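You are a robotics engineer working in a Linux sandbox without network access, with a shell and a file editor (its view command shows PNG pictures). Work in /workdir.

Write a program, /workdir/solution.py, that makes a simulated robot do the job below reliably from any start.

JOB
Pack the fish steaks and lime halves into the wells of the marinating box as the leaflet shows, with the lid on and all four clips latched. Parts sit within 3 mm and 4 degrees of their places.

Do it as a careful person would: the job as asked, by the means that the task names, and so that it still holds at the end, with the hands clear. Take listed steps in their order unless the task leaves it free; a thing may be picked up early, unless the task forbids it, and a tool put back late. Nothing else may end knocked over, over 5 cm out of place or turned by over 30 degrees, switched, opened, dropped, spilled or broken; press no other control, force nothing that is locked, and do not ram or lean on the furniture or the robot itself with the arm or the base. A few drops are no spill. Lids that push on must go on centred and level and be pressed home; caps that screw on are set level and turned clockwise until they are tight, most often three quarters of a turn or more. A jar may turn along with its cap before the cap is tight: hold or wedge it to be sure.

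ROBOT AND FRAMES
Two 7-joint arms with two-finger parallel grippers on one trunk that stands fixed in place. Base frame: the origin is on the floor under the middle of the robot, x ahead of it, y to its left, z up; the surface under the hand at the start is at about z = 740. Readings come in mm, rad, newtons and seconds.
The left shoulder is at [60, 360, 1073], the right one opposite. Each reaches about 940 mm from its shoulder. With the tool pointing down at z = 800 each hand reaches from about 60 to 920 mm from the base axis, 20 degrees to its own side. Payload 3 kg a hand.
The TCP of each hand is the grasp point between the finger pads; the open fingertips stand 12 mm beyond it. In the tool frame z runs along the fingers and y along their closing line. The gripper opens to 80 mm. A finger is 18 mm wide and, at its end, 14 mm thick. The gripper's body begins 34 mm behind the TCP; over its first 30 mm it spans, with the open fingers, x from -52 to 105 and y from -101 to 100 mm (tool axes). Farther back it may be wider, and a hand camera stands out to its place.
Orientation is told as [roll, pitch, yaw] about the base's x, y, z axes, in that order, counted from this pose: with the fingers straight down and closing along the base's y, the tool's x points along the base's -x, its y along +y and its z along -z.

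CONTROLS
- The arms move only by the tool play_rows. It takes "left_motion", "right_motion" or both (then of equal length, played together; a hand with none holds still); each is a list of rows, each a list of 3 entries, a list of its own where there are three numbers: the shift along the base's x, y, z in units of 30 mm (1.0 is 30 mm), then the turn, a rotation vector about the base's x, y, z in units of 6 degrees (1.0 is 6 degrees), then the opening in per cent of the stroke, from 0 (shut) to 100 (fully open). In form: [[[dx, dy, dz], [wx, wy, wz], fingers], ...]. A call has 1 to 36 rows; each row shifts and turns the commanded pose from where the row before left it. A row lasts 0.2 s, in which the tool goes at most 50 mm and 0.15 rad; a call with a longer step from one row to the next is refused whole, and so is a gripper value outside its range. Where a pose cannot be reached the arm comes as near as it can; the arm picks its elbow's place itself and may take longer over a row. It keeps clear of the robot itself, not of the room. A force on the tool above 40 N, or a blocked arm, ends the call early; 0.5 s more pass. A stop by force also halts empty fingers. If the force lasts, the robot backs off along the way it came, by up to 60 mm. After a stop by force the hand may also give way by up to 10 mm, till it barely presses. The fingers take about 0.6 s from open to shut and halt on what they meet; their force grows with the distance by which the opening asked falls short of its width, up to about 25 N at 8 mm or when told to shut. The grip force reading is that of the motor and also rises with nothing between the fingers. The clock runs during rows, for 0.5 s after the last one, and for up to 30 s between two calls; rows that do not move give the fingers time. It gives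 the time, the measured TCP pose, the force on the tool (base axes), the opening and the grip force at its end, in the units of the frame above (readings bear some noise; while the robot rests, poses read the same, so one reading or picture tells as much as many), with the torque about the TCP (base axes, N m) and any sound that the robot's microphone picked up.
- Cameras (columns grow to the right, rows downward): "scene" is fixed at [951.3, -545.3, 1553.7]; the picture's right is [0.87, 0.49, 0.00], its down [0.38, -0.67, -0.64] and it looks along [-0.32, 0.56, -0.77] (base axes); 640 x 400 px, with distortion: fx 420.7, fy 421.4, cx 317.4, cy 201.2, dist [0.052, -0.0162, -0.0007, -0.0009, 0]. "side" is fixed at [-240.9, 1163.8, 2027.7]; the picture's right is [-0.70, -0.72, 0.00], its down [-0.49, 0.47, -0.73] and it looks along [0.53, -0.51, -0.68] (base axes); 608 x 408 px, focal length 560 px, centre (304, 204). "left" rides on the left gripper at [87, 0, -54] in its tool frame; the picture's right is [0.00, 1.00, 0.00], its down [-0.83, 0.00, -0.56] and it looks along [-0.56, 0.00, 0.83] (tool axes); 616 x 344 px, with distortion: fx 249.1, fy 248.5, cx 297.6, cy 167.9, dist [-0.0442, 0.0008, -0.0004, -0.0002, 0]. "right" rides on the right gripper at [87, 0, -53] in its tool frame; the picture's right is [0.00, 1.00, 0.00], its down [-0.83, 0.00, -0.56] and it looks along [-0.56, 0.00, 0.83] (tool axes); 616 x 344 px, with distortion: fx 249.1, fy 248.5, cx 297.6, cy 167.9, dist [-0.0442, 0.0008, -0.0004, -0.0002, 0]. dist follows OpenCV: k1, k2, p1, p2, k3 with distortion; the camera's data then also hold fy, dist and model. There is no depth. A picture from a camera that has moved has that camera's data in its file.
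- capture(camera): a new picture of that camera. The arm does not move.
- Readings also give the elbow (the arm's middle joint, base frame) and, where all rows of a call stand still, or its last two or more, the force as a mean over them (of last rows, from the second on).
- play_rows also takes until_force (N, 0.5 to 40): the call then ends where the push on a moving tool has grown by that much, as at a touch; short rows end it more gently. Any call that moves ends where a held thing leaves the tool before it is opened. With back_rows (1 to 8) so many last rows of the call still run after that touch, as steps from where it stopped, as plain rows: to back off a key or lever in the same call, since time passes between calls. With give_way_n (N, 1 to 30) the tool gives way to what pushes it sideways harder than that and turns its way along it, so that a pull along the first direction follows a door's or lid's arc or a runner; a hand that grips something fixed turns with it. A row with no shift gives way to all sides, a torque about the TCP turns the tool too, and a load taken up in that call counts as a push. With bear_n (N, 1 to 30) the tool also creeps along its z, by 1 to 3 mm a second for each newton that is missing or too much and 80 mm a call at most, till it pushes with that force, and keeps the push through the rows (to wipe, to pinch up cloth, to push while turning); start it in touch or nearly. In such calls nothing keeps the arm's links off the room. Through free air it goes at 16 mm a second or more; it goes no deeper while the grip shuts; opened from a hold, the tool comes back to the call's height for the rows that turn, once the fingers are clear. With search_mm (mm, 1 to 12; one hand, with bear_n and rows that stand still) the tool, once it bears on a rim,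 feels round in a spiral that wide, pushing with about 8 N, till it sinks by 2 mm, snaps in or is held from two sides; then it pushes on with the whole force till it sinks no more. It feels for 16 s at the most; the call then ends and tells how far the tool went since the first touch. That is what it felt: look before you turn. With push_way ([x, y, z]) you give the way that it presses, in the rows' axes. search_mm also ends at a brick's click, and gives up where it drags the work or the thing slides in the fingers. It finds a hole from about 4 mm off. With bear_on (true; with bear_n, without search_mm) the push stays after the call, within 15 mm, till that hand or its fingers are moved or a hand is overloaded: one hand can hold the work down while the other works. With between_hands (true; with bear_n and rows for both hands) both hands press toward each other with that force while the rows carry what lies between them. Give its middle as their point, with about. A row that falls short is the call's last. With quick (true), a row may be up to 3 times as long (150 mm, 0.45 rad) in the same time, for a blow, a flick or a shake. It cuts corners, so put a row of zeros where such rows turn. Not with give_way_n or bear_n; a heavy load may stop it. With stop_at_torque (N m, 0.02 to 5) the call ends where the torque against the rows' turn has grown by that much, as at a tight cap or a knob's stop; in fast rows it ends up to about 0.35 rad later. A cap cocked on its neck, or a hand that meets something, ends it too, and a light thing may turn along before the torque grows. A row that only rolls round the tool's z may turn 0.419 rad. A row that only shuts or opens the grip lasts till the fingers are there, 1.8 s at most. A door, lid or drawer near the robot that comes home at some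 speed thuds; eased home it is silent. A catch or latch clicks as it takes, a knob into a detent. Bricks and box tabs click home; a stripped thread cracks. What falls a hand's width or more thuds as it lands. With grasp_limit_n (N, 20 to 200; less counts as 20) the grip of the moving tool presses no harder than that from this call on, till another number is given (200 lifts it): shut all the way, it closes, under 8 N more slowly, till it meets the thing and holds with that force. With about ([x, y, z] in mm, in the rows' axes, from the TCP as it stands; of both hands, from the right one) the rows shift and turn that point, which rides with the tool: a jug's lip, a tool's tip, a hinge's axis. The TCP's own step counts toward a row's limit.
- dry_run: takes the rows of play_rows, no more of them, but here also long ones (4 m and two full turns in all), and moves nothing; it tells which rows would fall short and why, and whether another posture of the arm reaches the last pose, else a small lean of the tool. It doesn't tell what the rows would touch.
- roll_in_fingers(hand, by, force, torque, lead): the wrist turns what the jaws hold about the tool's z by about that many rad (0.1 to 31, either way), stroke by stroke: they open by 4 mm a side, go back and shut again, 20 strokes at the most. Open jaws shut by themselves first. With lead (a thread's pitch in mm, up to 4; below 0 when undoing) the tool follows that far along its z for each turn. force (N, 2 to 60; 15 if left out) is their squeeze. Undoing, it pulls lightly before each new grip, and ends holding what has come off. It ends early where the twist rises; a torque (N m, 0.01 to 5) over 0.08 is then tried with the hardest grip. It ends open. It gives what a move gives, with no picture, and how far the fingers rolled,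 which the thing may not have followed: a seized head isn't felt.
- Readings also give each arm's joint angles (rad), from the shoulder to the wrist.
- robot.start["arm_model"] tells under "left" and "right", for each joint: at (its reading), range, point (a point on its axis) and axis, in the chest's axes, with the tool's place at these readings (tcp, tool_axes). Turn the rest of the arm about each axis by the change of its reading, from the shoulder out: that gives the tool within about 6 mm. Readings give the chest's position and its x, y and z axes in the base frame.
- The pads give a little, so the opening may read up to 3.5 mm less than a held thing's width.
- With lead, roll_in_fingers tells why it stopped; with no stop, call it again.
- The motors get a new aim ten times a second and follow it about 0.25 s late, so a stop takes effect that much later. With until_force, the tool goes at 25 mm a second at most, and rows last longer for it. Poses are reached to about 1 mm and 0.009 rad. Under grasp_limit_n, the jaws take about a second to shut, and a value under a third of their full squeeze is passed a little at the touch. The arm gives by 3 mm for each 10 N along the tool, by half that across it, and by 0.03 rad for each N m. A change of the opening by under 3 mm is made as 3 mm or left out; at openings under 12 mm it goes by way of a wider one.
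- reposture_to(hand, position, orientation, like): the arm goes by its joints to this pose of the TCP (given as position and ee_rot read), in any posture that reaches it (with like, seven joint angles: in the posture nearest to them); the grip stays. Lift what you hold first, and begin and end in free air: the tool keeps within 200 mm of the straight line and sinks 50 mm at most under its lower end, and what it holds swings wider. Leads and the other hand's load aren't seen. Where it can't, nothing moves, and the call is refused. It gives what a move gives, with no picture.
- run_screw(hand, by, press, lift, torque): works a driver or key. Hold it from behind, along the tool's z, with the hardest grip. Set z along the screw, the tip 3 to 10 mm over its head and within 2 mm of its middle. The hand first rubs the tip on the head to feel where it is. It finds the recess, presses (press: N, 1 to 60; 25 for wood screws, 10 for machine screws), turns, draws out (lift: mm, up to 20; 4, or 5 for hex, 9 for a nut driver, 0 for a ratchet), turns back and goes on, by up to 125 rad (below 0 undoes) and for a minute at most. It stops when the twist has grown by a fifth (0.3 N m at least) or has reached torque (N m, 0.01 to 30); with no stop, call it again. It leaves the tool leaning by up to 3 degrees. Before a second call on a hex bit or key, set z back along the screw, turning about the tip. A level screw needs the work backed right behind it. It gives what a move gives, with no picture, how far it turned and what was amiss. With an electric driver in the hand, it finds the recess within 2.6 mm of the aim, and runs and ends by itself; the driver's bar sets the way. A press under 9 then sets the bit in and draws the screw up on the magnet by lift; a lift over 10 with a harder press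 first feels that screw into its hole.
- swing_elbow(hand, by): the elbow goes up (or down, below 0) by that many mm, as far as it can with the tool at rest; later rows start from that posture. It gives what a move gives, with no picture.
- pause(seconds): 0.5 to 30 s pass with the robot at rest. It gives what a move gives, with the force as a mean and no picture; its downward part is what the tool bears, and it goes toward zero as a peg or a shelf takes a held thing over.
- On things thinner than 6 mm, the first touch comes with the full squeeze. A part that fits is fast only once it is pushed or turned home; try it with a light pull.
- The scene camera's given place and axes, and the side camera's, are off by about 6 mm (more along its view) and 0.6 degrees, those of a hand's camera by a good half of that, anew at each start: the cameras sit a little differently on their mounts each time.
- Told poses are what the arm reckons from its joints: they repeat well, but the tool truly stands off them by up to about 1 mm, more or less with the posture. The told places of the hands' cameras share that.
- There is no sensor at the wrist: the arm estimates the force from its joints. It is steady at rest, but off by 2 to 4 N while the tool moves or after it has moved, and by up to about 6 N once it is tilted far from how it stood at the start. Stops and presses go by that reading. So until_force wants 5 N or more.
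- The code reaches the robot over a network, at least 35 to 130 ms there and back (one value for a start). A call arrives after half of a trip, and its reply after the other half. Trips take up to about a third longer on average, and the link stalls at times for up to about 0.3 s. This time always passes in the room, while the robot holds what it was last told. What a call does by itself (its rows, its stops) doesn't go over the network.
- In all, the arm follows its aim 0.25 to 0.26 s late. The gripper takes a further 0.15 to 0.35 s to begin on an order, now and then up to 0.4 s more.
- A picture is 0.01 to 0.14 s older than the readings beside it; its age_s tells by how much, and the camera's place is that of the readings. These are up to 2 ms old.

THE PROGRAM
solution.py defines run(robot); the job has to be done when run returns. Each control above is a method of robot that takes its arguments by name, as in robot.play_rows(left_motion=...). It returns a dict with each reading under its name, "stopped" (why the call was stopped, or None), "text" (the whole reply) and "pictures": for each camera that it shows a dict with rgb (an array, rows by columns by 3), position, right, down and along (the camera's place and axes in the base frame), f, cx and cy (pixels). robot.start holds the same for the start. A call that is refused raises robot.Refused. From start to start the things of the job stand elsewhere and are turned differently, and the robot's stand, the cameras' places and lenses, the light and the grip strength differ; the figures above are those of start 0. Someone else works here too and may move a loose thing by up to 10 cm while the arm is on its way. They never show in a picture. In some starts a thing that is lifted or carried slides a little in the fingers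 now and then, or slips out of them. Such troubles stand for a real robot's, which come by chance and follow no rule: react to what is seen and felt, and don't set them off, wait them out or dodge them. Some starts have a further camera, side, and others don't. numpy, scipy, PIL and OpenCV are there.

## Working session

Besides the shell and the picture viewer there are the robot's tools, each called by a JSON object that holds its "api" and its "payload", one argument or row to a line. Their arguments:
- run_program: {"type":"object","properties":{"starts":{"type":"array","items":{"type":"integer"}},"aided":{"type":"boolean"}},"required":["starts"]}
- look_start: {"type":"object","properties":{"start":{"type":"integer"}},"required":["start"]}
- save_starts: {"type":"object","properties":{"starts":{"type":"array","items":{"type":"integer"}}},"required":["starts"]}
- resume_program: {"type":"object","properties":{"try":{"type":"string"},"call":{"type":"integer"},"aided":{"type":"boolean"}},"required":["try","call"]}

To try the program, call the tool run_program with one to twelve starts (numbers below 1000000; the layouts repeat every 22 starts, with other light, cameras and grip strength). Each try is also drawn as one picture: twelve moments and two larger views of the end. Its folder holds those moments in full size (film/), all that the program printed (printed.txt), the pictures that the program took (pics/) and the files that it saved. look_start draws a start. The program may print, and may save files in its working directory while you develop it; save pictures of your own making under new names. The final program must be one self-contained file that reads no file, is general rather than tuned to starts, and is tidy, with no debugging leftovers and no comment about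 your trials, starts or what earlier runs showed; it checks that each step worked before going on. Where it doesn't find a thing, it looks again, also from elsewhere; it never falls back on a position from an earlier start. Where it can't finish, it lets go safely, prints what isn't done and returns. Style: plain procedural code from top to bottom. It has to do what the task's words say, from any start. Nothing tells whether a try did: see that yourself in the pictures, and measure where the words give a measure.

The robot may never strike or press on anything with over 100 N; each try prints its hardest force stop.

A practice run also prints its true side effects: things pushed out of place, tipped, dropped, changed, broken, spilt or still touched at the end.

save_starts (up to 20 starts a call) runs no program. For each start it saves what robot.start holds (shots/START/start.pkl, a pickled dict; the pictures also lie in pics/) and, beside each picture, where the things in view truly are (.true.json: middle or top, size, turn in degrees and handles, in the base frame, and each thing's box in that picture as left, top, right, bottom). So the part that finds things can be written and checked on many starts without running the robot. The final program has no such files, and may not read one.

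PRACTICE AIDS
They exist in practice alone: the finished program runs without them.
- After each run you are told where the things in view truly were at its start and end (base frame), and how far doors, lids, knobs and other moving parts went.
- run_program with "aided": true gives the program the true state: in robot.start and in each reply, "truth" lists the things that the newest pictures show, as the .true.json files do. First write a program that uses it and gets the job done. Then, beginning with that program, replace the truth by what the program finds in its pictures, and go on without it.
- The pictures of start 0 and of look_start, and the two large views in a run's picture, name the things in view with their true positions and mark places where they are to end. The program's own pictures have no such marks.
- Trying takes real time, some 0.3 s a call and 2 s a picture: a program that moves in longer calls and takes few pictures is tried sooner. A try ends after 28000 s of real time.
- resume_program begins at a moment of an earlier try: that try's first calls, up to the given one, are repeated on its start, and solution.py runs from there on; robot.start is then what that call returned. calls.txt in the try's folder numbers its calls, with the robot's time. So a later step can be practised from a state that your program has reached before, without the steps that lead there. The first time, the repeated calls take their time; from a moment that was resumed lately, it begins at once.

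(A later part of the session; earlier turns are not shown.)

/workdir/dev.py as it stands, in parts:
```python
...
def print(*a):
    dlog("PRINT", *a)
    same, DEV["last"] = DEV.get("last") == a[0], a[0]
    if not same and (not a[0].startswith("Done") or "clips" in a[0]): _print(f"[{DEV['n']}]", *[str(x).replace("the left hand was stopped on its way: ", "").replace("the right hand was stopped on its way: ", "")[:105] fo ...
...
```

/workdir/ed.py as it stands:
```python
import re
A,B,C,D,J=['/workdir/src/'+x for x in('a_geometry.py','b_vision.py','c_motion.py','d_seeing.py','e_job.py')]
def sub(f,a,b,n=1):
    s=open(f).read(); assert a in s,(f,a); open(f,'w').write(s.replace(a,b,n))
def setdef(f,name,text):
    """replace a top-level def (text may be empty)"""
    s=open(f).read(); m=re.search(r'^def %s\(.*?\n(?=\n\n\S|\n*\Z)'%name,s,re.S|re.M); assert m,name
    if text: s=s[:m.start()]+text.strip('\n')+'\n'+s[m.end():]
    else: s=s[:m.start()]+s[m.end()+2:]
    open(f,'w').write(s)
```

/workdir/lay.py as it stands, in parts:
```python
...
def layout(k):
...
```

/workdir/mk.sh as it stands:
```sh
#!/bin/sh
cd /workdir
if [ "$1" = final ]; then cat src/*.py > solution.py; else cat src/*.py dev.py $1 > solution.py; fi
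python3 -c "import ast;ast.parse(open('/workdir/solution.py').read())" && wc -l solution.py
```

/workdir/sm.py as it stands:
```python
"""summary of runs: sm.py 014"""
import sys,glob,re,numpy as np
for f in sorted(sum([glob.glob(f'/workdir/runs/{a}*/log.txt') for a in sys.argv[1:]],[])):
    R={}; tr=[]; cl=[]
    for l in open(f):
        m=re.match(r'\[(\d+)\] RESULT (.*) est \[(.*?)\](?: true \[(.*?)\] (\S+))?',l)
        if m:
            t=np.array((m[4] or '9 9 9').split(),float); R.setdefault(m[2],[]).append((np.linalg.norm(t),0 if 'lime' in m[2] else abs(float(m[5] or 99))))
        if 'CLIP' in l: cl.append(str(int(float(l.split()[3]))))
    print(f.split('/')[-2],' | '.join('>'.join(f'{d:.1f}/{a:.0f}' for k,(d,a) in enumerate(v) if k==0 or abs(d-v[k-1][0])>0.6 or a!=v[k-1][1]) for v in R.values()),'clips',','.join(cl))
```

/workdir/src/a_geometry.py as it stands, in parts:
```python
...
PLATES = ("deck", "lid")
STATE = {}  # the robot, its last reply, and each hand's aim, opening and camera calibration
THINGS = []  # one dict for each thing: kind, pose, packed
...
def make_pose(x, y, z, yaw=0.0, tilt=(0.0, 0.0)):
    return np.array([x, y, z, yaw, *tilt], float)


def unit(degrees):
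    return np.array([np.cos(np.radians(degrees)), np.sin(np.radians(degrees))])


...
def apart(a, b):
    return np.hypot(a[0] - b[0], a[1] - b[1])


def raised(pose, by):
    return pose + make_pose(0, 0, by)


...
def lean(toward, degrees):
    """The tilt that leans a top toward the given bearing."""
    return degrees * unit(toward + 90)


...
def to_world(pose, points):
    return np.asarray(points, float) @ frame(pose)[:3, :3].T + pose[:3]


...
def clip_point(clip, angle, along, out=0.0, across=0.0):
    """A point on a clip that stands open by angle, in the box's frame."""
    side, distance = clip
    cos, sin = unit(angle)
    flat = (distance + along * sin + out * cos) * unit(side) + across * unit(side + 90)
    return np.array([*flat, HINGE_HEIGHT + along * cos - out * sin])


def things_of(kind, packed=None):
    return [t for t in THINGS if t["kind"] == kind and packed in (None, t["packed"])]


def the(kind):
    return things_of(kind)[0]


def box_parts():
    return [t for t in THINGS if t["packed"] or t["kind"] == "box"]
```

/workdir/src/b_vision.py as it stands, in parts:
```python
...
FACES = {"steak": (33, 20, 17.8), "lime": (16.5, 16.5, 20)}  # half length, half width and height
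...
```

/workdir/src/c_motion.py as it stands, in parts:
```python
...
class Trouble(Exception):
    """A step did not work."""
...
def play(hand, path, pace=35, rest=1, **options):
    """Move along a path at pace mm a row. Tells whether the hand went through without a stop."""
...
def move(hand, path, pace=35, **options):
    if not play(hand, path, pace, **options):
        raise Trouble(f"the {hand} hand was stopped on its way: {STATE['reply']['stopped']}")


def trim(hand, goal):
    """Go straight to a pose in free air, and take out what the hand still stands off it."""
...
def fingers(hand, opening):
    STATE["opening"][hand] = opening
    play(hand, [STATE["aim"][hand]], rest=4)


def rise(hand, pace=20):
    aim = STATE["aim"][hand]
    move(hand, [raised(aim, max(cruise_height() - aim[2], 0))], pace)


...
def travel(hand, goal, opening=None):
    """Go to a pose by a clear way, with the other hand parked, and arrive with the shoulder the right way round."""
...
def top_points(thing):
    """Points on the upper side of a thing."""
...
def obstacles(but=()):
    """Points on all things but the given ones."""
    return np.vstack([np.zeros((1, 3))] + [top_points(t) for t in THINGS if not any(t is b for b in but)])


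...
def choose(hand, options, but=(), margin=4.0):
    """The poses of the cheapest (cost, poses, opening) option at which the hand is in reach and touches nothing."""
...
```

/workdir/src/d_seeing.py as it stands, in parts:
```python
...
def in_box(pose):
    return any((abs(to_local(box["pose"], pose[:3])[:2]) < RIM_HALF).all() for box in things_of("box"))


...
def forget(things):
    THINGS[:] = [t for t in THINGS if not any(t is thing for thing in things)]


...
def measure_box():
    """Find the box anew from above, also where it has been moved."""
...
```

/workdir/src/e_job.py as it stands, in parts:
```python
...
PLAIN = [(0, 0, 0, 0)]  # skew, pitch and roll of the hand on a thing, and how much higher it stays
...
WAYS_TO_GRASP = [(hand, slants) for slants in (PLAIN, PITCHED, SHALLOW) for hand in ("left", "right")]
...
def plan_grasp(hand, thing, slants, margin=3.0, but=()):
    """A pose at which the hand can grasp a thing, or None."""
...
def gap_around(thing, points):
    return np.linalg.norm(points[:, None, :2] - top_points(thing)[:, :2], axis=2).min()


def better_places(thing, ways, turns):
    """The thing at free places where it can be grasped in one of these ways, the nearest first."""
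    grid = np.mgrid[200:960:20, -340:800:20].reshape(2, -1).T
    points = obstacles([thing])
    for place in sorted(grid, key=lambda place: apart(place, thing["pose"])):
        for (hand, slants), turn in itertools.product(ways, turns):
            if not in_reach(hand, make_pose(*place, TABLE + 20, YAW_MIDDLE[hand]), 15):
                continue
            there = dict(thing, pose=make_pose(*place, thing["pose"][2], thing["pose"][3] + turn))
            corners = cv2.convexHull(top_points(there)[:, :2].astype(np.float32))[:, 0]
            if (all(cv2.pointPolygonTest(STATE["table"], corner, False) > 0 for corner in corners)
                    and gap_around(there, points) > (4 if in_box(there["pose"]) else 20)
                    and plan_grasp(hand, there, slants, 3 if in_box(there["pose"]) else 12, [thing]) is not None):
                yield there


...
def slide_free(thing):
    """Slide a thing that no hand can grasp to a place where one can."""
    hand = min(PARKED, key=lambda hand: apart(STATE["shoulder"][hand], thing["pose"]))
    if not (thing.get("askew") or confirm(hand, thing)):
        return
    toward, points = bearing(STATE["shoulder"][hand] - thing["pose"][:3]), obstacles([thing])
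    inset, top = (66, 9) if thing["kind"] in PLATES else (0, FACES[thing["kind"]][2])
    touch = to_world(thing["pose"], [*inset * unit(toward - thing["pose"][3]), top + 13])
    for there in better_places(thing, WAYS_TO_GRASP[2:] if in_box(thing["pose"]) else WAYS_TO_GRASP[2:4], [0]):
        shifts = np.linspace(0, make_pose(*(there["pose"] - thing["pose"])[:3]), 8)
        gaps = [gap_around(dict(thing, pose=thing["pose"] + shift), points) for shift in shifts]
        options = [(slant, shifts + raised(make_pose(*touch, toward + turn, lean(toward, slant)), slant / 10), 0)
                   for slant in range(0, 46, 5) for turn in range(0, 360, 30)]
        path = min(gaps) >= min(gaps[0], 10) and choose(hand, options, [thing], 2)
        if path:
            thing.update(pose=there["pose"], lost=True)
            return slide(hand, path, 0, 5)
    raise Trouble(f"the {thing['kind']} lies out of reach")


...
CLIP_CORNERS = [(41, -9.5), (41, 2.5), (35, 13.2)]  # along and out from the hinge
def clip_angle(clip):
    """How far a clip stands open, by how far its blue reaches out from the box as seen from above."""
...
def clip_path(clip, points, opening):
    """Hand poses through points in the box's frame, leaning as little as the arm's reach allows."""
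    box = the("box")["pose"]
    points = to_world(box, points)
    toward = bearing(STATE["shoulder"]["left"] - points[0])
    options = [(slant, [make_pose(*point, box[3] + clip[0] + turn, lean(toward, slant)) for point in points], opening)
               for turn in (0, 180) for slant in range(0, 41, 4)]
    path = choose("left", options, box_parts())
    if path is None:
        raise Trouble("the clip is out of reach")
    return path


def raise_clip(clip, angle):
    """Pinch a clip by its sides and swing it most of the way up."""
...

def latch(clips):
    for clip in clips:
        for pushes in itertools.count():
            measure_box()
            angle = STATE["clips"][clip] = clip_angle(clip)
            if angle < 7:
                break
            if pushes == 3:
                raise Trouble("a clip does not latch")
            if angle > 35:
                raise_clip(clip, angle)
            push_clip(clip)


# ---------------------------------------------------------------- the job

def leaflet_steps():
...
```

```bash
cd /workdir && for r in 021_start36 024_start40 024_start42; do grep -B2 -A2 "stopped in row.*force on" runs/$r/log.txt | grep -v "^--" | grep "clip\|rise\|travel\|fly" | sed 's/  */ /g' | cut -c1-230; done; echo; grep -h "push_clip latch" runs/024_start39/log.txt runs/024_start41/log.txt | sed 's/  */ /g' | cut -c1-200 | awk 'NR%2==1'
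```

```text
[121] move travel r 10 [500.1, -179.7, 786.4] [ 0.1 -0.6 0.2] F [0.1, 0.5, -0.8] op 46.2 5.8 t 244.3 inhand [ 0.8 -0.3 -10.4] yaw 1 tilt 0.0
[124] move rise r 6 [499.7, -179.9, 844.4] [ 0.1 -0.5 0.2] F [-0.8, 0.1, -0.7] op 58.2 0.0 t 250.2 
[212] move rise l 5 [582.6, 265.4, 843.8] [ 0.2 -0.3 -176.4] F [0.0, -0.5, -1.1] op 0.0 17.7 t 401.6 
[235] move travel l 10 [691.8, 271.1, 868.3] [0.2 0.1 2.8] F [0.0, -0.6, -1.8] op 0.0 18.3 t 442.1 
[239] move rise l 5 [692.6, 271.7, 843.1] [ 0.3 -0.3 3.3] F [-0.4, 0.0, -1.1] op 0.0 17.7 t 452.7 
[247] move rise l 5 [693.6, 271.8, 843.3] [0. 0.1 3.5] F [-1.7, 0.6, -1.3] op 0.0 11.0 t 471.3 
[392] move travel r 12 [719.8, -39.5, 786.4] [ 0. -19.7 54.7] F [0.3, 1.3, -2.7] op 58.8 5.2 t 743.4 inhand [ -2.5 -0.7 -10.2] yaw 43 tilt 0.0
[395] move rise r 6 [719.9, -40.1, 843.9] [ 0. -19.7 54.6] F [0.3, 1.2, -1.5] op 73.6 0.0 t 749.5 
[521] move travel l 7 [487.4, 261.1, 835.9] [0. 0. 3.1] F [-0.9, 0.3, -0.5] op 0.0 18.0 t 983.2 
[522] move push_clip l 8 [487.4, 260.4, 806.3] [0. 0. 3.1] F [-0.4, 0.3, -0.6] op 0.0 17.8 t 985.4 
[523] push_clip latch l 16 [508.2, 262.1, 807.4] [0. 0. 3.1] F [-1.5, 0.2, -0.6] op 0.0 0.1 t 988.4 stopped in row 12 (left hand): the force on the tool passed its limit at 40 N (the reading 
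[524] push_clip latch l 4 [486.9, 260.0, 805.5] [0. 0. 3.1] F [-0.6, -0.1, -1.4] op 0.0 0.1 t 989.8 
[525] move rise l 4 [486.7, 260.6, 863.7] [0. 0. 3.1] F [-1.8, 0.2, -1.0] op 0.0 0.0 t 991.2 
[63] move fly l 18 [601.8, 256.2, 836.8] [ -0.3 -0.4 -175.7] F [-1.7, -1.1, 0.6] op 24.1 0.1 t 131.1 
[67] move rise l 9 [602.2, 253.7, 844.1] [ 0. 0.2 -174.9] F [-1.0, -0.3, -2.7] op 24.1 0.1 t 142.8 
[75] move rise l 8 [603.3, 255.1, 843.7] [ 0. 0. -174.9] F [-1.1, 0.2, -1.0] op 23.7 0.2 t 162.5 
[76] move fly l 10 [546.4, 249.3, 848.4] [ -0.1 25.2 -175.1] F [-0.8, -0.8, 0.4] op 79.9 0.0 t 166.1 
[95] move rise r 6 [519.4, -179.3, 843.8] [-0.4 0. 76. ] F [1.0, 0.4, -2.6] op 58.5 0.0 t 202.1 
[174] move rise r 6 [602.1, -181.0, 844.2] [0.1 0.2 7.4] F [0.9, -0.3, -2.5] op 58.5 0.0 t 356.5 
[207] move rise l 9 [603.3, 255.1, 844.0] [ 0. 0.1 -175.3] F [-0.5, -0.9, 0.4] op 23.7 0.1 t 421.9 
[298] move fly l 10 [597.0, 179.1, 868.4] [-0.3 0.1 4.4] F [0.2, 1.2, -0.7] op 0.0 29.2 t 571.9 
[302] move rise l 5 [595.7, 180.6, 843.6] [-0.1 0.2 4.8] F [-0.9, -1.3, -1.3] op 0.0 29.8 t 582.5 
[67] move rise l 9 [591.6, 356.0, 843.8] [0. 0.2 8. ] F [0.6, 0.3, -0.5] op 23.8 0.1 t 142.1 
[276] move rise l 6 [590.3, 356.2, 844.4] [-0.4 0. 8.6] F [1.3, 1.9, 1.7] op 23.8 0.0 t 489.1 
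[526] move fly l 7 [494.1, 270.9, 836.0] [-0.6 -0.4 7.7] F [1.9, 0.1, -0.9] op 0.0 24.2 t 907.4 
[527] move push_clip l 8 [494.6, 271.2, 806.3] [-0.6 -0.4 7.7] F [-0.8, -1.3, 0.4] op 0.0 24.0 t 909.6 
[528] push_clip latch l 16 [515.0, 274.4, 807.3] [-0.6 -0.4 7.7] F [0.2, -0.1, 0.2] op 9.9 0.0 t 912.6 stopped in row 13 (left hand): the force on the tool passed its limit at 40 N (the reading 
[529] push_clip latch l 4 [494.4, 269.3, 805.6] [0. 0.1 7.7] F [-0.2, -0.3, 0.2] op 0.0 0.0 t 913.9 
[530] move rise l 4 [494.3, 269.1, 864.4] [0. 0.1 7.7] F [0.4, -1.5, 0.3] op 0.0 0.1 t 915.3 

[485] push_clip latch l 16 [680.4, 395.9, 805.7] [ -0.2 -0.1 -93.8] F [1.3, 0.6, -0.2] op 0.0 22.2 t 881.3 heard: click 
[506] push_clip latch l 17 [659.3, 83.2, 806.6] [ 0. 0.3 -93.7] F [2.4, -0.8, 0.4] op 0.0 20.3 t 922.2 heard: click 
[527] push_clip latch l 16 [546.9, 248.4, 805.7] [ 0. -0.2 -3.6] F [0.7, -0.1, 0.1] op 0.0 21.5 t 964.9 heard: click 
[547] push_clip latch l 17 [789.6, 231.4, 806.5] [ 0.2 -0.2 -4.3] F [2.3, -0.1, -0.6] op 0.0 21.5 t 1005.8 heard: click 
[488] push_clip latch l 16 [737.6, 359.2, 806.0] [ -0.3 0.1 -102.4] F [0.0, 1.3, -1.1] op 0.0 24.1 t 924.8 heard: click 
[509] push_clip latch l 17 [669.3, 51.7, 806.5] [ -0.2 0.1 -102.4] F [-0.1, -1.2, 0.3] op 0.0 24.9 t 967.4 heard: click 
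[529] push_clip latch l 16 [584.0, 232.6, 806.2] [ 0.2 -0.2 168. ] F [0.3, 1.1, 2.0] op 0.0 23.9 t 1009.7 heard: click 
[549] push_clip latch l 17 [821.7, 181.0, 806.3] [ 0.4 7.9 168. ] F [-2.0, 0.6, 0.2] op 0.0 25.0 t 1049.9 heard: click 
```

```bash
cd /workdir && cat > e2.py <<'EOF'
exec(open('ed.py').read())
sub(J,'''    path = choose("left", options, box_parts())
    if path is None:
        raise Trouble("the clip is out of reach")''','''    path = choose("left", options, box_parts()) or choose("left", options, box_parts(), margin=-2)
    if path is None:
        raise Trouble("the clip is out of reach")''')
setdef(J,'push_clip','''
def push_clip(clip, angle):
    """Push a raised clip home with the shut fingers."""
    juts = max(unit(90 - angle) @ corner for corner in CLIP_CORNERS @ np.eye(2))
    before, home = clip_path(clip, [clip_point(clip, 0, 33, out) for out in (juts + 16, 24)], 0)
    travel("left", raised(before, 30), 0)
    trim("left", raised(before, 30))
    move("left", [before], 5, until_force=8)
    play("left", [home], 2, rest=2)
    play("left", [before], 8)
    rise("left")
'''.replace("juts = max(unit(90 - angle) @ corner for corner in CLIP_CORNERS @ np.eye(2))","juts = np.dot(CLIP_CORNERS, unit(90 - angle)).max()"))
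setdef(J,'latch','''
def latch(clips):
    """Raise and push each clip till it is seen to be shut."""
    for clip in clips:
        for attempts in itertools.count():
            measure_box()
            angle = STATE["clips"][clip] = clip_angle(clip)
            if angle < 7:
                break
            if attempts == 4:
                raise Trouble("a clip does not latch")
            if angle > 28:
                raise_clip(clip, angle)
            else:
                push_clip(clip, angle)
''')
sub(J,'''            corners = cv2.convexHull(top_points(there)[:, :2].astype(np.float32))[:, 0]
            if (all(cv2.pointPolygonTest(STATE["table"], corner, False) > 0 for corner in corners)
                    and gap_around(there, points) > (4 if in_box(there["pose"]) else 20)
                    and plan_grasp(hand, there, slants, 3 if in_box(there["pose"]) else 12, [thing]) is not None):
                yield there''','''            gap, margin = (4, 3) if in_box(there["pose"]) else (20, 12)
            if gap_around(there, points) > gap and plan_grasp(hand, there, slants, margin, [thing]) is not None:
                yield there''')
sub(J,'''    grid = np.mgrid[200:960:20, -340:800:20].reshape(2, -1).T
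    points = obstacles([thing])
    for place in sorted(grid, key=lambda place: apart(place, thing["pose"])):''','''    grid = np.mgrid[200:960:20.0, -340:800:20.0].reshape(2, -1).T
    on_table = [place for place in grid if cv2.pointPolygonTest(STATE["table"], place, True) > 40]
    points = obstacles([thing])
    for place in sorted(on_table, key=lambda place: apart(place, thing["pose"])):''')
sub(J,'''    inset, top = (66, 9) if thing["kind"] in PLATES else (0, FACES[thing["kind"]][2])
    touch = to_world(thing["pose"], [*inset * unit(toward - thing["pose"][3]), top + 13])
''','''    way = unit(toward - thing["pose"][3])
    near_edge = (*way / max(abs(way) / (108, 74)), 9)
    touch = to_world(thing["pose"], near_edge if thing["kind"] in PLATES else (0, 0, FACES[thing["kind"]][2]))
''')
sub(J,'''shifts + raised(make_pose(*touch, toward + turn, lean(toward, slant)), slant / 10), 0)''','''shifts + raised(make_pose(*touch, toward + turn, lean(toward, slant)), 13 + slant / 10), 0)''')
EOF
python3 e2.py; python3 chk.py; cat > t3.py <<'EOF'
from lay import *
import sys
rng=np.random.default_rng(1)
confirm=lambda h,t:True
def slide(hand,path,o,p): return path
for k in range(22):
  out=[]
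  for tr in range(6):
    layout(k)
    if not things_of('leaflet'):
        b=the('box')['pose']; THINGS.append(dict(kind='leaflet',pose=make_pose(top_points(the('box'))[:,0].max()+rng.uniform(-10,60),b[1]-rng.uniform(0,170),740),packed=False))
    for kind in ('deck','lid'):
        t=the(kind); p0=t['pose'].copy()
        if kind=='lid': forget(things_of('steak')+things_of('lime'))
        for _ in range(30):
            t['pose']=p0+make_pose(*(tr>0)*rng.uniform(50,100)*unit(rng.uniform(0,360)),0,(tr>0)*rng.uniform(-20,20))
            if gap_around(t,obstacles([t]))>10: break
        else: t['pose']=p0
        way=next(((h,s) for h,s in WAYS_TO_GRASP if plan_grasp(h,t,s) is not None),None)
        if way: out.append('.' if way[1] is PLAIN else 'p')
        else:
            p=t['pose'].copy()
            try: slide_free(t); out.append('s%d'%apart(p,t['pose']))
            except Trouble: out.append(f"X{kind}{p[[0,1,3]].astype(int).tolist()}r{apart(p,(60,360)):.0f}")
        forget([t])
  print(k,*out); sys.stdout.flush()
EOF
timeout 560 python3 t3.py
```

```text
unused set()
unused local fit {'unknown'}Traceback (most recent call last):
  File "/workdir/t3.py", line 23, in <module>
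    try: slide_free(t); out.append('s%d'%apart(p,t['pose']))
         ~~~~~~~~~~^^^
  File "<string>", line 1033, in slide_free
  File "<string>", line 915, in confirm
  File "<string>", line 732, in look_down_on
  File "<string>", line 607, in travel
KeyError: 'opening'
```

```bash
cd /workdir && sed -i 's/^confirm=lambda h,t:True/import off; off.confirm=lambda h,t:True/; s/^def slide(hand,path,o,p): return path/off.slide=lambda hand,path,o,p: path/' t3.py && timeout 560 python3 t3.py
```

```text
0 . s120 . s113 . p . p . s160 . s135
1 . p . p . p . s137 . p . s123
2 . . . . . . . . . . . .
3 . . . p . p . . . . . .
4 . . . . . . . . . . . .
5 . p . p . . . p . s118 . p
6 . p . s144 . s121 . . . p . p
7 . p . s150 . s144 . p . s135 . p
8 . . . . . . . . . . . .
9 . p . p . . . . . s137 . .
10 . p . p . p . s125 . . . p
11 . . . p . p . p . . . p
12 . p . s140 . . . s123 . p . s147
13 . p . p . p . . . . . p
14 . p . s124 . s137 . p . p . p
15 . . . . . . . . . p . .
16 . p . p . . . p . . . p
17 . p . s134 . s133 . p . p . .
18 . . . . . . . . . p . p
19 . p . p . p . s151 . p . s117
20 . p . p . p . Xlid[979, 607, -54]r952 . p . s125
21 . s223 . p . Xlid[970, 671, -77]r962 . p . s179 . s172
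```

```bash
cd /workdir && ./mk.sh
```

```text
1512 solution.py
```

{"api": "run_program", "payload": {
  "starts": [38,43,25,26,27,28,29,34],
  "aided": true
}}

```text
start 38: the program ran to its end; ended at 1258 s after 675 calls; force stops 0; side effects: none; picture: runs/025_start38/film.png
truly, at the start (base frame, mm): steel marinating box middle [694.0, 266.0, 773.0], turned 1.0 degrees; white upper deck middle [571.0, 530.0, 755.0], turned -93.0 degrees; clear box lid middle [820.0, 642.0, 756.0], turned -104.0 degrees; turmeric rubbed fish steak middle [572.0, -80.0, 751.0], turned 76.0 degrees; turmeric rubbed fish steak middle [446.0, -127.0, 751.0], turned -118.0 degrees; turmeric rubbed fish steak middle [784.0, -77.0, 751.0], turned -37.0 degrees; turmeric rubbed fish steak middle [626.0, 105.0, 749.0], turned 26.0 degrees; turmeric rubbed fish steak middle [650.0, -18.0, 751.0], turned -81.0 degrees; turmeric rubbed fish steak middle [786.0, 34.0, 750.0], turned -144.0 degrees; turmeric rubbed fish steak middle [679.0, -262.0, 749.0], turned 63.0 degrees; turmeric rubbed fish steak middle [845.0, -197.0, 749.0], turned 45.0 degrees; lime half middle [488.0, 295.0, 754.0], turned -106.0 degrees; lime half middle [469.0, 230.0, 754.0], turned -106.0 degrees; left box clip middle [537.0, 264.0, 781.0], turned to 70.0 degrees (shut 0.0, open 70.0); small steel dish middle [479.0, 263.0, 744.0], turned -106.0 degrees; steel fish board middle [610.0, -75.0, 741.0], turned -90.0 degrees
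truly, at the end (base frame, mm): steel marinating box middle [692.0, 266.0, 773.0], turned 1.0 degrees; white upper deck middle [692.0, 267.0, 787.0], turned -178.0 degrees; clear box lid middle [692.0, 267.0, 816.0], turned 1.0 degrees; turmeric rubbed fish steak middle [766.0, 225.0, 755.0], turned -179.0 degrees; turmeric rubbed fish steak middle [765.0, 311.0, 755.0], turned 1.0 degrees; turmeric rubbed fish steak middle [619.0, 223.0, 755.0], turned -179.0 degrees; turmeric rubbed fish steak middle [765.0, 226.0, 785.0], turned 2.0 degrees; turmeric rubbed fish steak middle [617.0, 306.0, 755.0], turned -179.0 degrees; turmeric rubbed fish steak middle [617.0, 307.0, 785.0], turned -178.0 degrees; turmeric rubbed fish steak middle [764.0, 311.0, 785.0], turned -178.0 degrees; turmeric rubbed fish steak middle [619.0, 222.0, 785.0], turned -179.0 degrees; lime half middle [694.0, 212.0, 786.0], turned 150.0 degrees; lime half middle [691.0, 322.0, 786.0], turned 165.0 degrees; back box clip middle [690.0, 365.0, 798.0], turned to 0.0 degrees (shut 0.0, open 70.0)
truly, parts that move: left box clip turns from 0 (shut) to 70 (open) degrees: 70 at the start, 0 to 70 on the way, 0 at the end; back box clip turns from 0 (shut) to 70 (open) degrees: 70 at the start, 0 to 70 on the way, 0 at the end; front box clip turns from 0 (shut) to 70 (open) degrees: 70 at the start, 0.1 to 70 on the way, 0.1 at the end; right box clip turns from 0 (shut) to 70 (open) degrees: 70 at the start, 0 to 70 on the way, 0 at the end
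[356] Trouble with the upper steaks: stopped in row 8 (left hand): the held thing left the tool; the commanded 
[483] Trouble with the upper steaks: stopped in row 6 (left hand): the held thing left the tool; the commanded 
[673] Done: the clips

start 43: the program ran to its end; ended at 1113 s after 578 calls; force stops 0; side effects: none; picture: runs/025_start43/film.png
truly, at the start (base frame, mm): steel marinating box middle [720.0, 315.0, 773.0], turned 179.0 degrees; white upper deck middle [655.0, 605.0, 755.0], turned -77.0 degrees; clear box lid middle [903.0, 637.0, 756.0], turned -87.0 degrees; turmeric rubbed fish steak middle [620.0, -239.0, 749.0], turned 160.0 degrees; turmeric rubbed fish steak middle [814.0, 38.0, 751.0], turned 81.0 degrees; turmeric rubbed fish steak middle [719.0, -181.0, 749.0], turned -2.0 degrees; turmeric rubbed fish steak middle [620.0, -80.0, 751.0], turned -98.0 degrees; turmeric rubbed fish steak middle [696.0, 68.0, 751.0], turned 18.0 degrees; turmeric rubbed fish steak middle [700.0, -81.0, 751.0], turned -95.0 degrees; turmeric rubbed fish steak middle [490.0, 35.0, 751.0], turned -157.0 degrees; turmeric rubbed fish steak middle [810.0, -133.0, 751.0], turned -71.0 degrees; lime half middle [510.0, 224.0, 754.0], turned -85.0 degrees; lime half middle [517.0, 156.0, 754.0], turned -85.0 degrees; right box clip middle [563.0, 319.0, 781.0], turned to 70.0 degrees (shut 0.0, open 70.0); small steel dish middle [514.0, 190.0, 744.0], turned -85.0 degrees; steel fish board middle [660.0, -25.0, 741.0], turned -90.0 degrees
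truly, at the end (base frame, mm): steel marinating box middle [719.0, 316.0, 773.0], turned 178.0 degrees; white upper deck middle [720.0, 316.0, 787.0], turned -2.0 degrees; clear box lid middle [720.0, 317.0, 816.0], turned -2.0 degrees; turmeric rubbed fish steak middle [646.0, 277.0, 785.0], turned -2.0 degrees; turmeric rubbed fish steak middle [795.0, 356.0, 785.0], turned 178.0 degrees; turmeric rubbed fish steak middle [647.0, 362.0, 785.0], turned 178.0 degrees; turmeric rubbed fish steak middle [792.0, 270.0, 755.0], turned -2.0 degrees; turmeric rubbed fish steak middle [647.0, 361.0, 755.0], turned -2.0 degrees; turmeric rubbed fish steak middle [794.0, 357.0, 755.0], turned -2.0 degrees; turmeric rubbed fish steak middle [646.0, 276.0, 755.0], turned 178.0 degrees; turmeric rubbed fish steak middle [792.0, 271.0, 785.0], turned -2.0 degrees; lime half middle [717.0, 262.0, 786.0], turned -177.0 degrees; lime half middle [722.0, 372.0, 786.0], turned 93.0 degrees; front box clip middle [722.0, 415.0, 798.0], turned to 0.1 degrees (shut 0.0, open 70.0); right box clip middle [586.0, 320.0, 798.0], turned to 0.0 degrees (shut 0.0, open 70.0)
truly, parts that move: right box clip turns from 0 (shut) to 70 (open) degrees: 70 at the start, 0 to 70 on the way, 0 at the end; front box clip turns from 0 (shut) to 70 (open) degrees: 70 at the start, 0.1 to 70 on the way, 0.1 at the end; left box clip turns from 0 (shut) to 70 (open) degrees: 70 at the start, 0 to 70 on the way, 0 at the end; back box clip turns from 0 (shut) to 70 (open) degrees: 70 at the start, 0 to 70 on the way, 0 at the end
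[491] Trouble with the clips: stopped in row 6 (left hand): the force on the tool changed by as much as was ask
[576] Done: the clips

start 25: the program ran to its end; ended at 1046 s after 563 calls; force stops 0; side effects: none; picture: runs/025_start25/film.png
truly, at the start (base frame, mm): steel marinating box middle [681.0, 160.0, 773.0], turned 11.0 degrees; white upper deck middle [505.0, 472.0, 755.0], turned 90.0 degrees; clear box lid middle [755.0, 579.0, 756.0], turned 68.0 degrees; turmeric rubbed fish steak middle [462.0, -50.0, 751.0], turned -8.0 degrees; turmeric rubbed fish steak middle [483.0, -203.0, 751.0], turned 19.0 degrees; turmeric rubbed fish steak middle [673.0, -185.0, 751.0], turned 114.0 degrees; turmeric rubbed fish steak middle [715.0, -309.0, 749.0], turned -6.0 degrees; turmeric rubbed fish steak middle [675.0, -70.0, 751.0], turned -160.0 degrees; turmeric rubbed fish steak middle [813.0, -15.0, 749.0], turned -102.0 degrees; turmeric rubbed fish steak middle [867.0, -118.0, 749.0], turned -169.0 degrees; turmeric rubbed fish steak middle [586.0, -196.0, 751.0], turned -101.0 degrees; lime half middle [461.0, 162.0, 754.0], turned -89.0 degrees; lime half middle [463.0, 94.0, 754.0], turned -89.0 degrees; steel fish board middle [610.0, -125.0, 741.0], turned -90.0 degrees; back box clip middle [658.0, 279.0, 781.0], turned to 70.0 degrees (shut 0.0, open 70.0); left box clip middle [527.0, 129.0, 781.0], turned to 70.0 degrees (shut 0.0, open 70.0)
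truly, at the end (base frame, mm): steel marinating box middle [680.0, 161.0, 773.0], turned 10.0 degrees; white upper deck middle [679.0, 161.0, 787.0], turned -169.0 degrees; clear box lid middle [679.0, 161.0, 816.0], turned -169.0 degrees; turmeric rubbed fish steak middle [743.0, 216.0, 755.0], turned -169.0 degrees; turmeric rubbed fish steak middle [759.0, 134.0, 755.0], turned 11.0 degrees; turmeric rubbed fish steak middle [742.0, 216.0, 785.0], turned -170.0 degrees; turmeric rubbed fish steak middle [759.0, 135.0, 785.0], turned 11.0 degrees; turmeric rubbed fish steak middle [599.0, 190.0, 755.0], turned 10.0 degrees; turmeric rubbed fish steak middle [599.0, 190.0, 785.0], turned -170.0 degrees; turmeric rubbed fish steak middle [616.0, 106.0, 785.0], turned 11.0 degrees; turmeric rubbed fish steak middle [614.0, 106.0, 755.0], turned -170.0 degrees; lime half middle [669.0, 215.0, 786.0], turned -138.0 degrees; lime half middle [690.0, 108.0, 786.0], turned -48.0 degrees
truly, parts that move: back box clip turns from 0 (shut) to 70 (open) degrees: 70 at the start, 0.1 to 70 on the way, 0.1 at the end; left box clip turns from 0 (shut) to 70 (open) degrees: 70 at the start, 0 to 70 on the way, 0 at the end; front box clip turns from 0 (shut) to 70 (open) degrees: 70 at the start, 0.1 to 70 on the way, 0.1 at the end; right box clip turns from 0 (shut) to 70 (open) degrees: 70 at the start, 0 to 70 on the way, 0 at the end
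[309] Trouble with the upper steaks: the steak slipped out of the fingers
[350] Trouble with the upper steaks: stopped in row 6 (left hand): the held thing left the tool; the commanded 
[561] Done: the clips

start 26: the program ran to its end; ended at 1087 s after 585 calls; force stops 0; side effects: none; picture: runs/025_start26/film.png
truly, at the start (base frame, mm): steel marinating box middle [733.0, 225.0, 773.0], turned -77.0 degrees; white upper deck middle [532.0, 570.0, 755.0], turned 94.0 degrees; clear box lid middle [753.0, 531.0, 756.0], turned -93.0 degrees; turmeric rubbed fish steak middle [547.0, -119.0, 751.0], turned 117.0 degrees; turmeric rubbed fish steak middle [446.0, -272.0, 751.0], turned 54.0 degrees; turmeric rubbed fish steak middle [814.0, 28.0, 749.0], turned -175.0 degrees; turmeric rubbed fish steak middle [643.0, -327.0, 750.0], turned 52.0 degrees; turmeric rubbed fish steak middle [628.0, -92.0, 751.0], turned -99.0 degrees; turmeric rubbed fish steak middle [841.0, -111.0, 749.0], turned 79.0 degrees; turmeric rubbed fish steak middle [719.0, -133.0, 751.0], turned -81.0 degrees; turmeric rubbed fish steak middle [753.0, -232.0, 751.0], turned 161.0 degrees; lime half middle [474.0, 72.0, 754.0], turned -83.0 degrees; lime half middle [482.0, 5.0, 754.0], turned -83.0 degrees; front box clip middle [614.0, 198.0, 781.0], turned to 70.0 degrees (shut 0.0, open 70.0); left box clip middle [698.0, 378.0, 781.0], turned to 70.0 degrees (shut 0.0, open 70.0); back box clip middle [852.0, 252.0, 781.0], turned to 70.0 degrees (shut 0.0, open 70.0)
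truly, at the end (base frame, mm): steel marinating box middle [732.0, 225.0, 773.0], turned -78.0 degrees; white upper deck middle [733.0, 225.0, 787.0], turned 102.0 degrees; clear box lid middle [733.0, 226.0, 816.0], turned -78.0 degrees; turmeric rubbed fish steak middle [675.0, 288.0, 755.0], turned 101.0 degrees; turmeric rubbed fish steak middle [707.0, 144.0, 755.0], turned 102.0 degrees; turmeric rubbed fish steak middle [789.0, 163.0, 785.0], turned 102.0 degrees; turmeric rubbed fish steak middle [675.0, 288.0, 785.0], turned -78.0 degrees; turmeric rubbed fish steak middle [758.0, 305.0, 755.0], turned -77.0 degrees; turmeric rubbed fish steak middle [706.0, 144.0, 785.0], turned -79.0 degrees; turmeric rubbed fish steak middle [790.0, 162.0, 755.0], turned -78.0 degrees; turmeric rubbed fish steak middle [759.0, 305.0, 785.0], turned 102.0 degrees; lime half middle [679.0, 214.0, 786.0], turned -117.0 degrees; lime half middle [786.0, 237.0, 786.0], turned 94.0 degrees; left box clip middle [704.0, 356.0, 798.0], turned to 0.0 degrees (shut 0.0, open 70.0)
truly, parts that move: front box clip turns from 0 (shut) to 70 (open) degrees: 70 at the start, 0 to 70 on the way, 0 at the end; left box clip turns from 0 (shut) to 70 (open) degrees: 70 at the start, 0 to 70 on the way, 0 at the end; back box clip turns from 0 (shut) to 70 (open) degrees: 70 at the start, 0.1 to 70 on the way, 0.1 at the end; right box clip turns from 0 (shut) to 70 (open) degrees: 70 at the start, -0 to 70 on the way, 0 at the end
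[583] Done: the clips

start 27: the program ran to its end; ended at 1149 s after 587 calls; force stops 0; side effects: none; picture: runs/025_start27/film.png
truly, at the start (base frame, mm): steel marinating box middle [681.0, 176.0, 773.0], turned 71.0 degrees; white upper deck middle [534.0, 620.0, 755.0], turned -95.0 degrees; clear box lid middle [853.0, 520.0, 756.0], turned -75.0 degrees; turmeric rubbed fish steak middle [457.0, -51.0, 751.0], turned 14.0 degrees; turmeric rubbed fish steak middle [487.0, -208.0, 751.0], turned 67.0 degrees; turmeric rubbed fish steak middle [569.0, -85.0, 751.0], turned -95.0 degrees; turmeric rubbed fish steak middle [868.0, -173.0, 749.0], turned 170.0 degrees; turmeric rubbed fish steak middle [650.0, -68.0, 751.0], turned -81.0 degrees; turmeric rubbed fish steak middle [599.0, -252.0, 751.0], turned 84.0 degrees; turmeric rubbed fish steak middle [730.0, -70.0, 751.0], turned -81.0 degrees; turmeric rubbed fish steak middle [686.0, -187.0, 751.0], turned -92.0 degrees; lime half middle [473.0, 171.0, 754.0], turned -94.0 degrees; lime half middle [469.0, 103.0, 754.0], turned -94.0 degrees; back box clip middle [566.0, 216.0, 781.0], turned to 70.0 degrees (shut 0.0, open 70.0); right box clip middle [733.0, 325.0, 781.0], turned to 70.0 degrees (shut 0.0, open 70.0); steel fish board middle [610.0, -125.0, 741.0], turned -90.0 degrees
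truly, at the end (base frame, mm): steel marinating box middle [682.0, 177.0, 773.0], turned 71.0 degrees; white upper deck middle [681.0, 176.0, 787.0], turned -109.0 degrees; clear box lid middle [681.0, 177.0, 816.0], turned -109.0 degrees; turmeric rubbed fish steak middle [665.0, 260.0, 755.0], turned -109.0 degrees; turmeric rubbed fish steak middle [618.0, 122.0, 755.0], turned 72.0 degrees; turmeric rubbed fish steak middle [745.0, 232.0, 755.0], turned 71.0 degrees; turmeric rubbed fish steak middle [697.0, 94.0, 785.0], turned 71.0 degrees; turmeric rubbed fish steak middle [698.0, 93.0, 755.0], turned -108.0 degrees; turmeric rubbed fish steak middle [744.0, 231.0, 785.0], turned -110.0 degrees; turmeric rubbed fish steak middle [664.0, 258.0, 785.0], turned 72.0 degrees; turmeric rubbed fish steak middle [617.0, 122.0, 785.0], turned -109.0 degrees; lime half middle [629.0, 194.0, 786.0], turned -158.0 degrees; lime half middle [732.0, 160.0, 786.0], turned 83.0 degrees
truly, parts that move: back box clip turns from 0 (shut) to 70 (open) degrees: 70 at the start, 0 to 70 on the way, 0 at the end; right box clip turns from 0 (shut) to 70 (open) degrees: 70 at the start, 0 to 70 on the way, 0 at the end; left box clip turns from 0 (shut) to 70 (open) degrees: 70 at the start, 0 to 70 on the way, 0 at the end; front box clip turns from 0 (shut) to 70 (open) degrees: 70 at the start, 0.1 to 70 on the way, 0.1 at the end
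[116] Trouble with the lower steaks: stopped in row 7 (left hand): the held thing left the tool; the commanded 
[323] Trouble with the upper steaks: stopped in row 6 (left hand): the held thing left the tool; the commanded 
[585] Done: the clips

start 28: the program ran to its end; ended at 1880 s after 935 calls; force stops 0; side effects: none; picture: runs/025_start28/film.png
truly, at the start (base frame, mm): steel marinating box middle [701.0, 174.0, 773.0], turned 92.0 degrees; white upper deck middle [596.0, 571.0, 755.0], turned 87.0 degrees; clear box lid middle [878.0, 607.0, 756.0], turned 44.0 degrees; turmeric rubbed fish steak middle [671.0, -318.0, 749.0], turned 18.0 degrees; turmeric rubbed fish steak middle [551.0, -270.0, 750.0], turned 85.0 degrees; turmeric rubbed fish steak middle [866.0, -42.0, 749.0], turned -55.0 degrees; turmeric rubbed fish steak middle [533.0, -40.0, 751.0], turned 7.0 degrees; turmeric rubbed fish steak middle [928.0, -226.0, 749.0], turned -116.0 degrees; turmeric rubbed fish steak middle [731.0, -169.0, 751.0], turned 80.0 degrees; turmeric rubbed fish steak middle [780.0, -70.0, 751.0], turned -81.0 degrees; turmeric rubbed fish steak middle [503.0, -148.0, 751.0], turned -58.0 degrees; lime half middle [544.0, 153.0, 754.0], turned -96.0 degrees; lime half middle [538.0, 85.0, 754.0], turned -96.0 degrees; back box clip middle [579.0, 169.0, 781.0], turned to 70.0 degrees (shut 0.0, open 70.0); steel fish board middle [660.0, -125.0, 741.0], turned -90.0 degrees; right box clip middle [694.0, 330.0, 781.0], turned to 70.0 degrees (shut 0.0, open 70.0)
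truly, at the end (base frame, mm): steel marinating box middle [699.0, 174.0, 773.0], turned 93.0 degrees; white upper deck middle [698.0, 174.0, 787.0], turned 93.0 degrees; clear box lid middle [698.0, 175.0, 816.0], turned 93.0 degrees; turmeric rubbed fish steak middle [736.0, 249.0, 785.0], turned -87.0 degrees; turmeric rubbed fish steak middle [660.0, 99.0, 755.0], turned 93.0 degrees; turmeric rubbed fish steak middle [660.0, 99.0, 785.0], turned -87.0 degrees; turmeric rubbed fish steak middle [652.0, 245.0, 755.0], turned 92.0 degrees; turmeric rubbed fish steak middle [744.0, 104.0, 785.0], turned 93.0 degrees; turmeric rubbed fish steak middle [651.0, 244.0, 785.0], turned 93.0 degrees; turmeric rubbed fish steak middle [744.0, 102.0, 755.0], turned -87.0 degrees; turmeric rubbed fish steak middle [738.0, 248.0, 755.0], turned 93.0 degrees; lime half middle [752.0, 177.0, 786.0], turned 86.0 degrees; lime half middle [642.0, 171.0, 786.0], turned -108.0 degrees
truly, parts that move: back box clip turns from 0 (shut) to 70 (open) degrees: 70 at the start, 0 to 70 on the way, 0 at the end; right box clip turns from 0 (shut) to 70 (open) degrees: 70 at the start, 0 to 70 on the way, 0 at the end; left box clip turns from 0 (shut) to 70 (open) degrees: 70 at the start, 0 to 70 on the way, 0 at the end; front box clip turns from 0 (shut) to 70 (open) degrees: 70 at the start, 0.1 to 70 on the way, 0.1 at the end
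[118] Trouble with the lower steaks: stopped in row 14 (left hand): the held thing left the tool; the commanded
[128] Trouble with the lower steaks: the fingers met something on the way to the steak
[196] Trouble with the lower steaks: the steak slipped out of the fingers
[250] Trouble with the lower steaks: the steak does not sit in its place
[534] Trouble with the upper steaks: stopped in row 6 (right hand): the held thing left the tool; the commanded
[600] Trouble with the upper steaks: stopped in row 7 (right hand): the held thing left the tool; the commanded
[632] Trouble with the upper steaks: the steak slipped out of the fingers
[748] Trouble with the upper steaks: stopped in row 7 (left hand): the held thing left the tool; the commanded 
[933] Done: the clips

start 29: the program ran to its end; ended at 1156 s after 613 calls; force stops 0; side effects: none; picture: runs/025_start29/film.png
truly, at the start (base frame, mm): steel marinating box middle [742.0, 238.0, 773.0], turned -145.0 degrees; white upper deck middle [601.0, 555.0, 755.0], turned -97.0 degrees; clear box lid middle [880.0, 667.0, 756.0], turned 80.0 degrees; turmeric rubbed fish steak middle [530.0, -233.0, 750.0], turned -174.0 degrees; turmeric rubbed fish steak middle [495.0, -123.0, 751.0], turned -10.0 degrees; turmeric rubbed fish steak middle [608.0, -35.0, 751.0], turned -90.0 degrees; turmeric rubbed fish steak middle [700.0, -34.0, 751.0], turned 97.0 degrees; turmeric rubbed fish steak middle [480.0, -27.0, 751.0], turned -79.0 degrees; turmeric rubbed fish steak middle [887.0, -75.0, 749.0], turned 82.0 degrees; turmeric rubbed fish steak middle [785.0, 31.0, 751.0], turned 6.0 degrees; turmeric rubbed fish steak middle [724.0, -177.0, 751.0], turned -124.0 degrees; lime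 half middle [517.0, 230.0, 754.0], turned -85.0 degrees; lime half middle [522.0, 162.0, 754.0], turned -85.0 degrees; small steel dish middle [520.0, 196.0, 744.0], turned -85.0 degrees; front box clip middle [672.0, 337.0, 781.0], turned to 70.0 degrees (shut 0.0, open 70.0); right box clip middle [614.0, 147.0, 781.0], turned to 70.0 degrees (shut 0.0, open 70.0)
truly, at the end (base frame, mm): steel marinating box middle [740.0, 238.0, 773.0], turned -145.0 degrees; white upper deck middle [740.0, 238.0, 787.0], turned -144.0 degrees; clear box lid middle [740.0, 238.0, 816.0], turned 35.0 degrees; turmeric rubbed fish steak middle [775.0, 315.0, 785.0], turned -145.0 degrees; turmeric rubbed fish steak middle [825.0, 246.0, 755.0], turned 35.0 degrees; turmeric rubbed fish steak middle [655.0, 230.0, 755.0], turned -145.0 degrees; turmeric rubbed fish steak middle [705.0, 162.0, 755.0], turned 35.0 degrees; turmeric rubbed fish steak middle [773.0, 315.0, 755.0], turned 33.0 degrees; turmeric rubbed fish steak middle [705.0, 162.0, 785.0], turned 35.0 degrees; turmeric rubbed fish steak middle [656.0, 231.0, 785.0], turned 35.0 degrees; turmeric rubbed fish steak middle [824.0, 245.0, 785.0], turned -145.0 degrees; lime half middle [708.0, 284.0, 786.0], turned 55.0 degrees; lime half middle [772.0, 193.0, 786.0], turned -125.0 degrees; front box clip middle [683.0, 318.0, 798.0], turned to 0.0 degrees (shut 0.0, open 70.0)
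truly, parts that move: front box clip turns from 0 (shut) to 70 (open) degrees: 70 at the start, 0 to 70 on the way, 0 at the end; right box clip turns from 0 (shut) to 70 (open) degrees: 70 at the start, 0 to 70 on the way, 0 at the end; left box clip turns from 0 (shut) to 70 (open) degrees: 70 at the start, 0 to 70 on the way, 0 at the end; back box clip turns from 0 (shut) to 70 (open) degrees: 70 at the start, 0.1 to 70 on the way, 0.1 at the end
[296] Trouble with the upper steaks: stopped in row 7 (left hand): the held thing left the tool; the commanded 
[344] Trouble with the upper steaks: stopped in row 3 (left hand): the held thing left the tool; the commanded 
[611] Done: the clips

start 34: the program ran to its end; ended at 1114 s after 585 calls; force stops 0; side effects: none; picture: runs/025_start34/film.png
truly, at the start (base frame, mm): steel marinating box middle [630.0, 326.0, 773.0], turned -91.0 degrees; white upper deck middle [560.0, 639.0, 755.0], turned -84.0 degrees; clear box lid middle [848.0, 748.0, 756.0], turned -3.0 degrees; turmeric rubbed fish steak middle [693.0, -39.0, 751.0], turned 86.0 degrees; turmeric rubbed fish steak middle [464.0, -97.0, 751.0], turned 121.0 degrees; turmeric rubbed fish steak middle [630.0, 69.0, 751.0], turned 162.0 degrees; turmeric rubbed fish steak middle [564.0, -141.0, 750.0], turned 82.0 degrees; turmeric rubbed fish steak middle [876.0, -17.0, 749.0], turned 34.0 degrees; turmeric rubbed fish steak middle [579.0, -50.0, 751.0], turned 149.0 degrees; turmeric rubbed fish steak middle [785.0, 261.0, 749.0], turned 56.0 degrees; turmeric rubbed fish steak middle [740.0, 53.0, 751.0], turned -20.0 degrees; lime half middle [480.0, 239.0, 754.0], turned -90.0 degrees; lime half middle [480.0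, 171.0, 754.0], turned -90.0 degrees; front box clip middle [508.0, 328.0, 781.0], turned to 70.0 degrees (shut 0.0, open 70.0); steel fish board middle [605.0, -12.0, 741.0], turned -93.0 degrees; right box clip middle [627.0, 169.0, 781.0], turned to 70.0 degrees (shut 0.0, open 70.0)
truly, at the end (base frame, mm): steel marinating box middle [629.0, 325.0, 773.0], turned -92.0 degrees; white upper deck middle [629.0, 326.0, 787.0], turned -92.0 degrees; clear box lid middle [629.0, 325.0, 816.0], turned 88.0 degrees; turmeric rubbed fish steak middle [590.0, 399.0, 785.0], turned -93.0 degrees; turmeric rubbed fish steak middle [588.0, 400.0, 755.0], turned 89.0 degrees; turmeric rubbed fish steak middle [674.0, 397.0, 785.0], turned -93.0 degrees; turmeric rubbed fish steak middle [583.0, 255.0, 755.0], turned 87.0 degrees; turmeric rubbed fish steak middle [668.0, 251.0, 785.0], turned 88.0 degrees; turmeric rubbed fish steak middle [674.0, 397.0, 755.0], turned -93.0 degrees; turmeric rubbed fish steak middle [584.0, 255.0, 785.0], turned 88.0 degrees; turmeric rubbed fish steak middle [669.0, 250.0, 755.0], turned -92.0 degrees; lime half middle [575.0, 328.0, 786.0], turned 57.0 degrees; lime half middle [682.0, 323.0, 786.0], turned 88.0 degrees; left box clip middle [632.0, 459.0, 798.0], turned to 0.0 degrees (shut 0.0, open 70.0); front box clip middle [530.0, 328.0, 798.0], turned to 0.0 degrees (shut 0.0, open 70.0)
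truly, parts that move: front box clip turns from 0 (shut) to 70 (open) degrees: 70 at the start, 0 to 70 on the way, 0 at the end; right box clip turns from 0 (shut) to 70 (open) degrees: 70 at the start, 0 to 70 on the way, 0 at the end; left box clip turns from 0 (shut) to 70 (open) degrees: 70 at the start, 0 to 70 on the way, 0 at the end; back box clip turns from 0 (shut) to 70 (open) degrees: 70 at the start, 0.1 to 70 on the way, 0.1 at the end
[318] Trouble with the upper steaks: the steak slipped out of the fingers
[583] Done: the clips
```

```bash
cd /workdir && python3 chk.py && ls runs/025_start28 && python3 sm.py 025; grep -h REPOSTURE runs/025_*/log.txt | cut -c1-120; grep -h " cpu " runs/025_*/log.txt
```

```text
unused set()
unused local fit {'unknown'}
calls.txt
film
film.png
log.pkl
log.txt
pics
printed.txt
solution.py
025_start25 1.5/0 | 1.4/0 | 1.4/0 | 1.9/0 | 1.4/0 | 0.4/0 | 1.0/0 | 1.4/0 | 1.6/0 | 1.0/0 | 0.4/1 | 0.0/0 clips 70,25,0,70,25,0,70,25,0,70,27,2
025_start26 0.5/1 | 0.6/0 | 1.7/1 | 1.0/0 | 1.0/1 | 1.0/0 | 0.5/0 | 0.9/1 | 0.7/1 | 0.7/1 | 0.5/1 | 1.0/1 clips 70,25,0,70,27,0,70,23,0,70,25,1
025_start27 2.0/0 | 1.1/0 | 1.8/0 | 0.5/0 | 0.9/0 | 0.9/0 | 1.9/0 | 0.4/1 | 0.6/1 | 1.0/0 | 1.1/0 | 0.9/0 clips 70,26,2,70,28,0,70,25,0,70,27,2
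025_start28 1.4/0>0.2/0>0.8/1 | 1.1/1>0.4/1 | 1.6/22>0.9/18>0.9/15>0.9/14>0.9/13>0.9/10>1.9/10>2.0/8>1.9/6>1.0/5>1.0/3>0.6/1 | 1.1/0 | 1.4/0 | 1.0/0>2.0/0 | 1.3/0 | 1.2/1 | 1.2/0 | 0.6/1 | 1.6/0 | 1.4/0 clips 70,24,2,70,23,0,70,25,0,70,26,2
025_start29 2.6/2>1.0/2 | 1.7/0>1.1/1 | 0.9/0 | 0.6/0 | 1.0/1 | 1.1/0 | 0.2/0 | 0.6/0 | 0.7/0 | 0.9/0 | 0.7/0 | 1.0/0 clips 70,15,0,70,29,22,1,70,26,0,70,29,24,1
025_start34 0.9/0 | 1.1/2 | 0.4/2 | 1.0/0 | 0.0/0 | 1.3/0 | 1.2/0 | 1.1/1 | 1.1/0 | 0.6/0 | 2.5/0>1.2/0 | 0.0/0 clips 70,28,2,70,26,0,70,25,0,70,27,1
025_start38 1.8/1>0.8/1 | 1.5/0 | 2.4/0 | 2.3/0 | 1.0/0 | 1.3/0 | 0.0/0 | 0.4/0 | 1.8/1>1.1/0 | 1.5/0 | 1.8/0 | 1.0/0 clips 70,18,1,70,23,0,70,24,0,70,26,1
025_start43 1.5/0 | 0.2/0 | 1.6/1 | 0.7/1 | 1.4/0 | 2.1/0 | 1.0/0 | 1.4/0 | 0.9/0 | 1.6/1 | 1.3/0 | 1.4/0 clips 70,25,1,70,1,70,25,1,70,26,1,70,24,0
[563] cpu 64.8304178
[585] cpu 61.3544515
[587] cpu 69.471322713
[935] cpu 146.56361568
[613] cpu 68.544590311
[585] cpu 72.183074526
[675] cpu 73.04812727699999
[578] cpu 70.926415608
```

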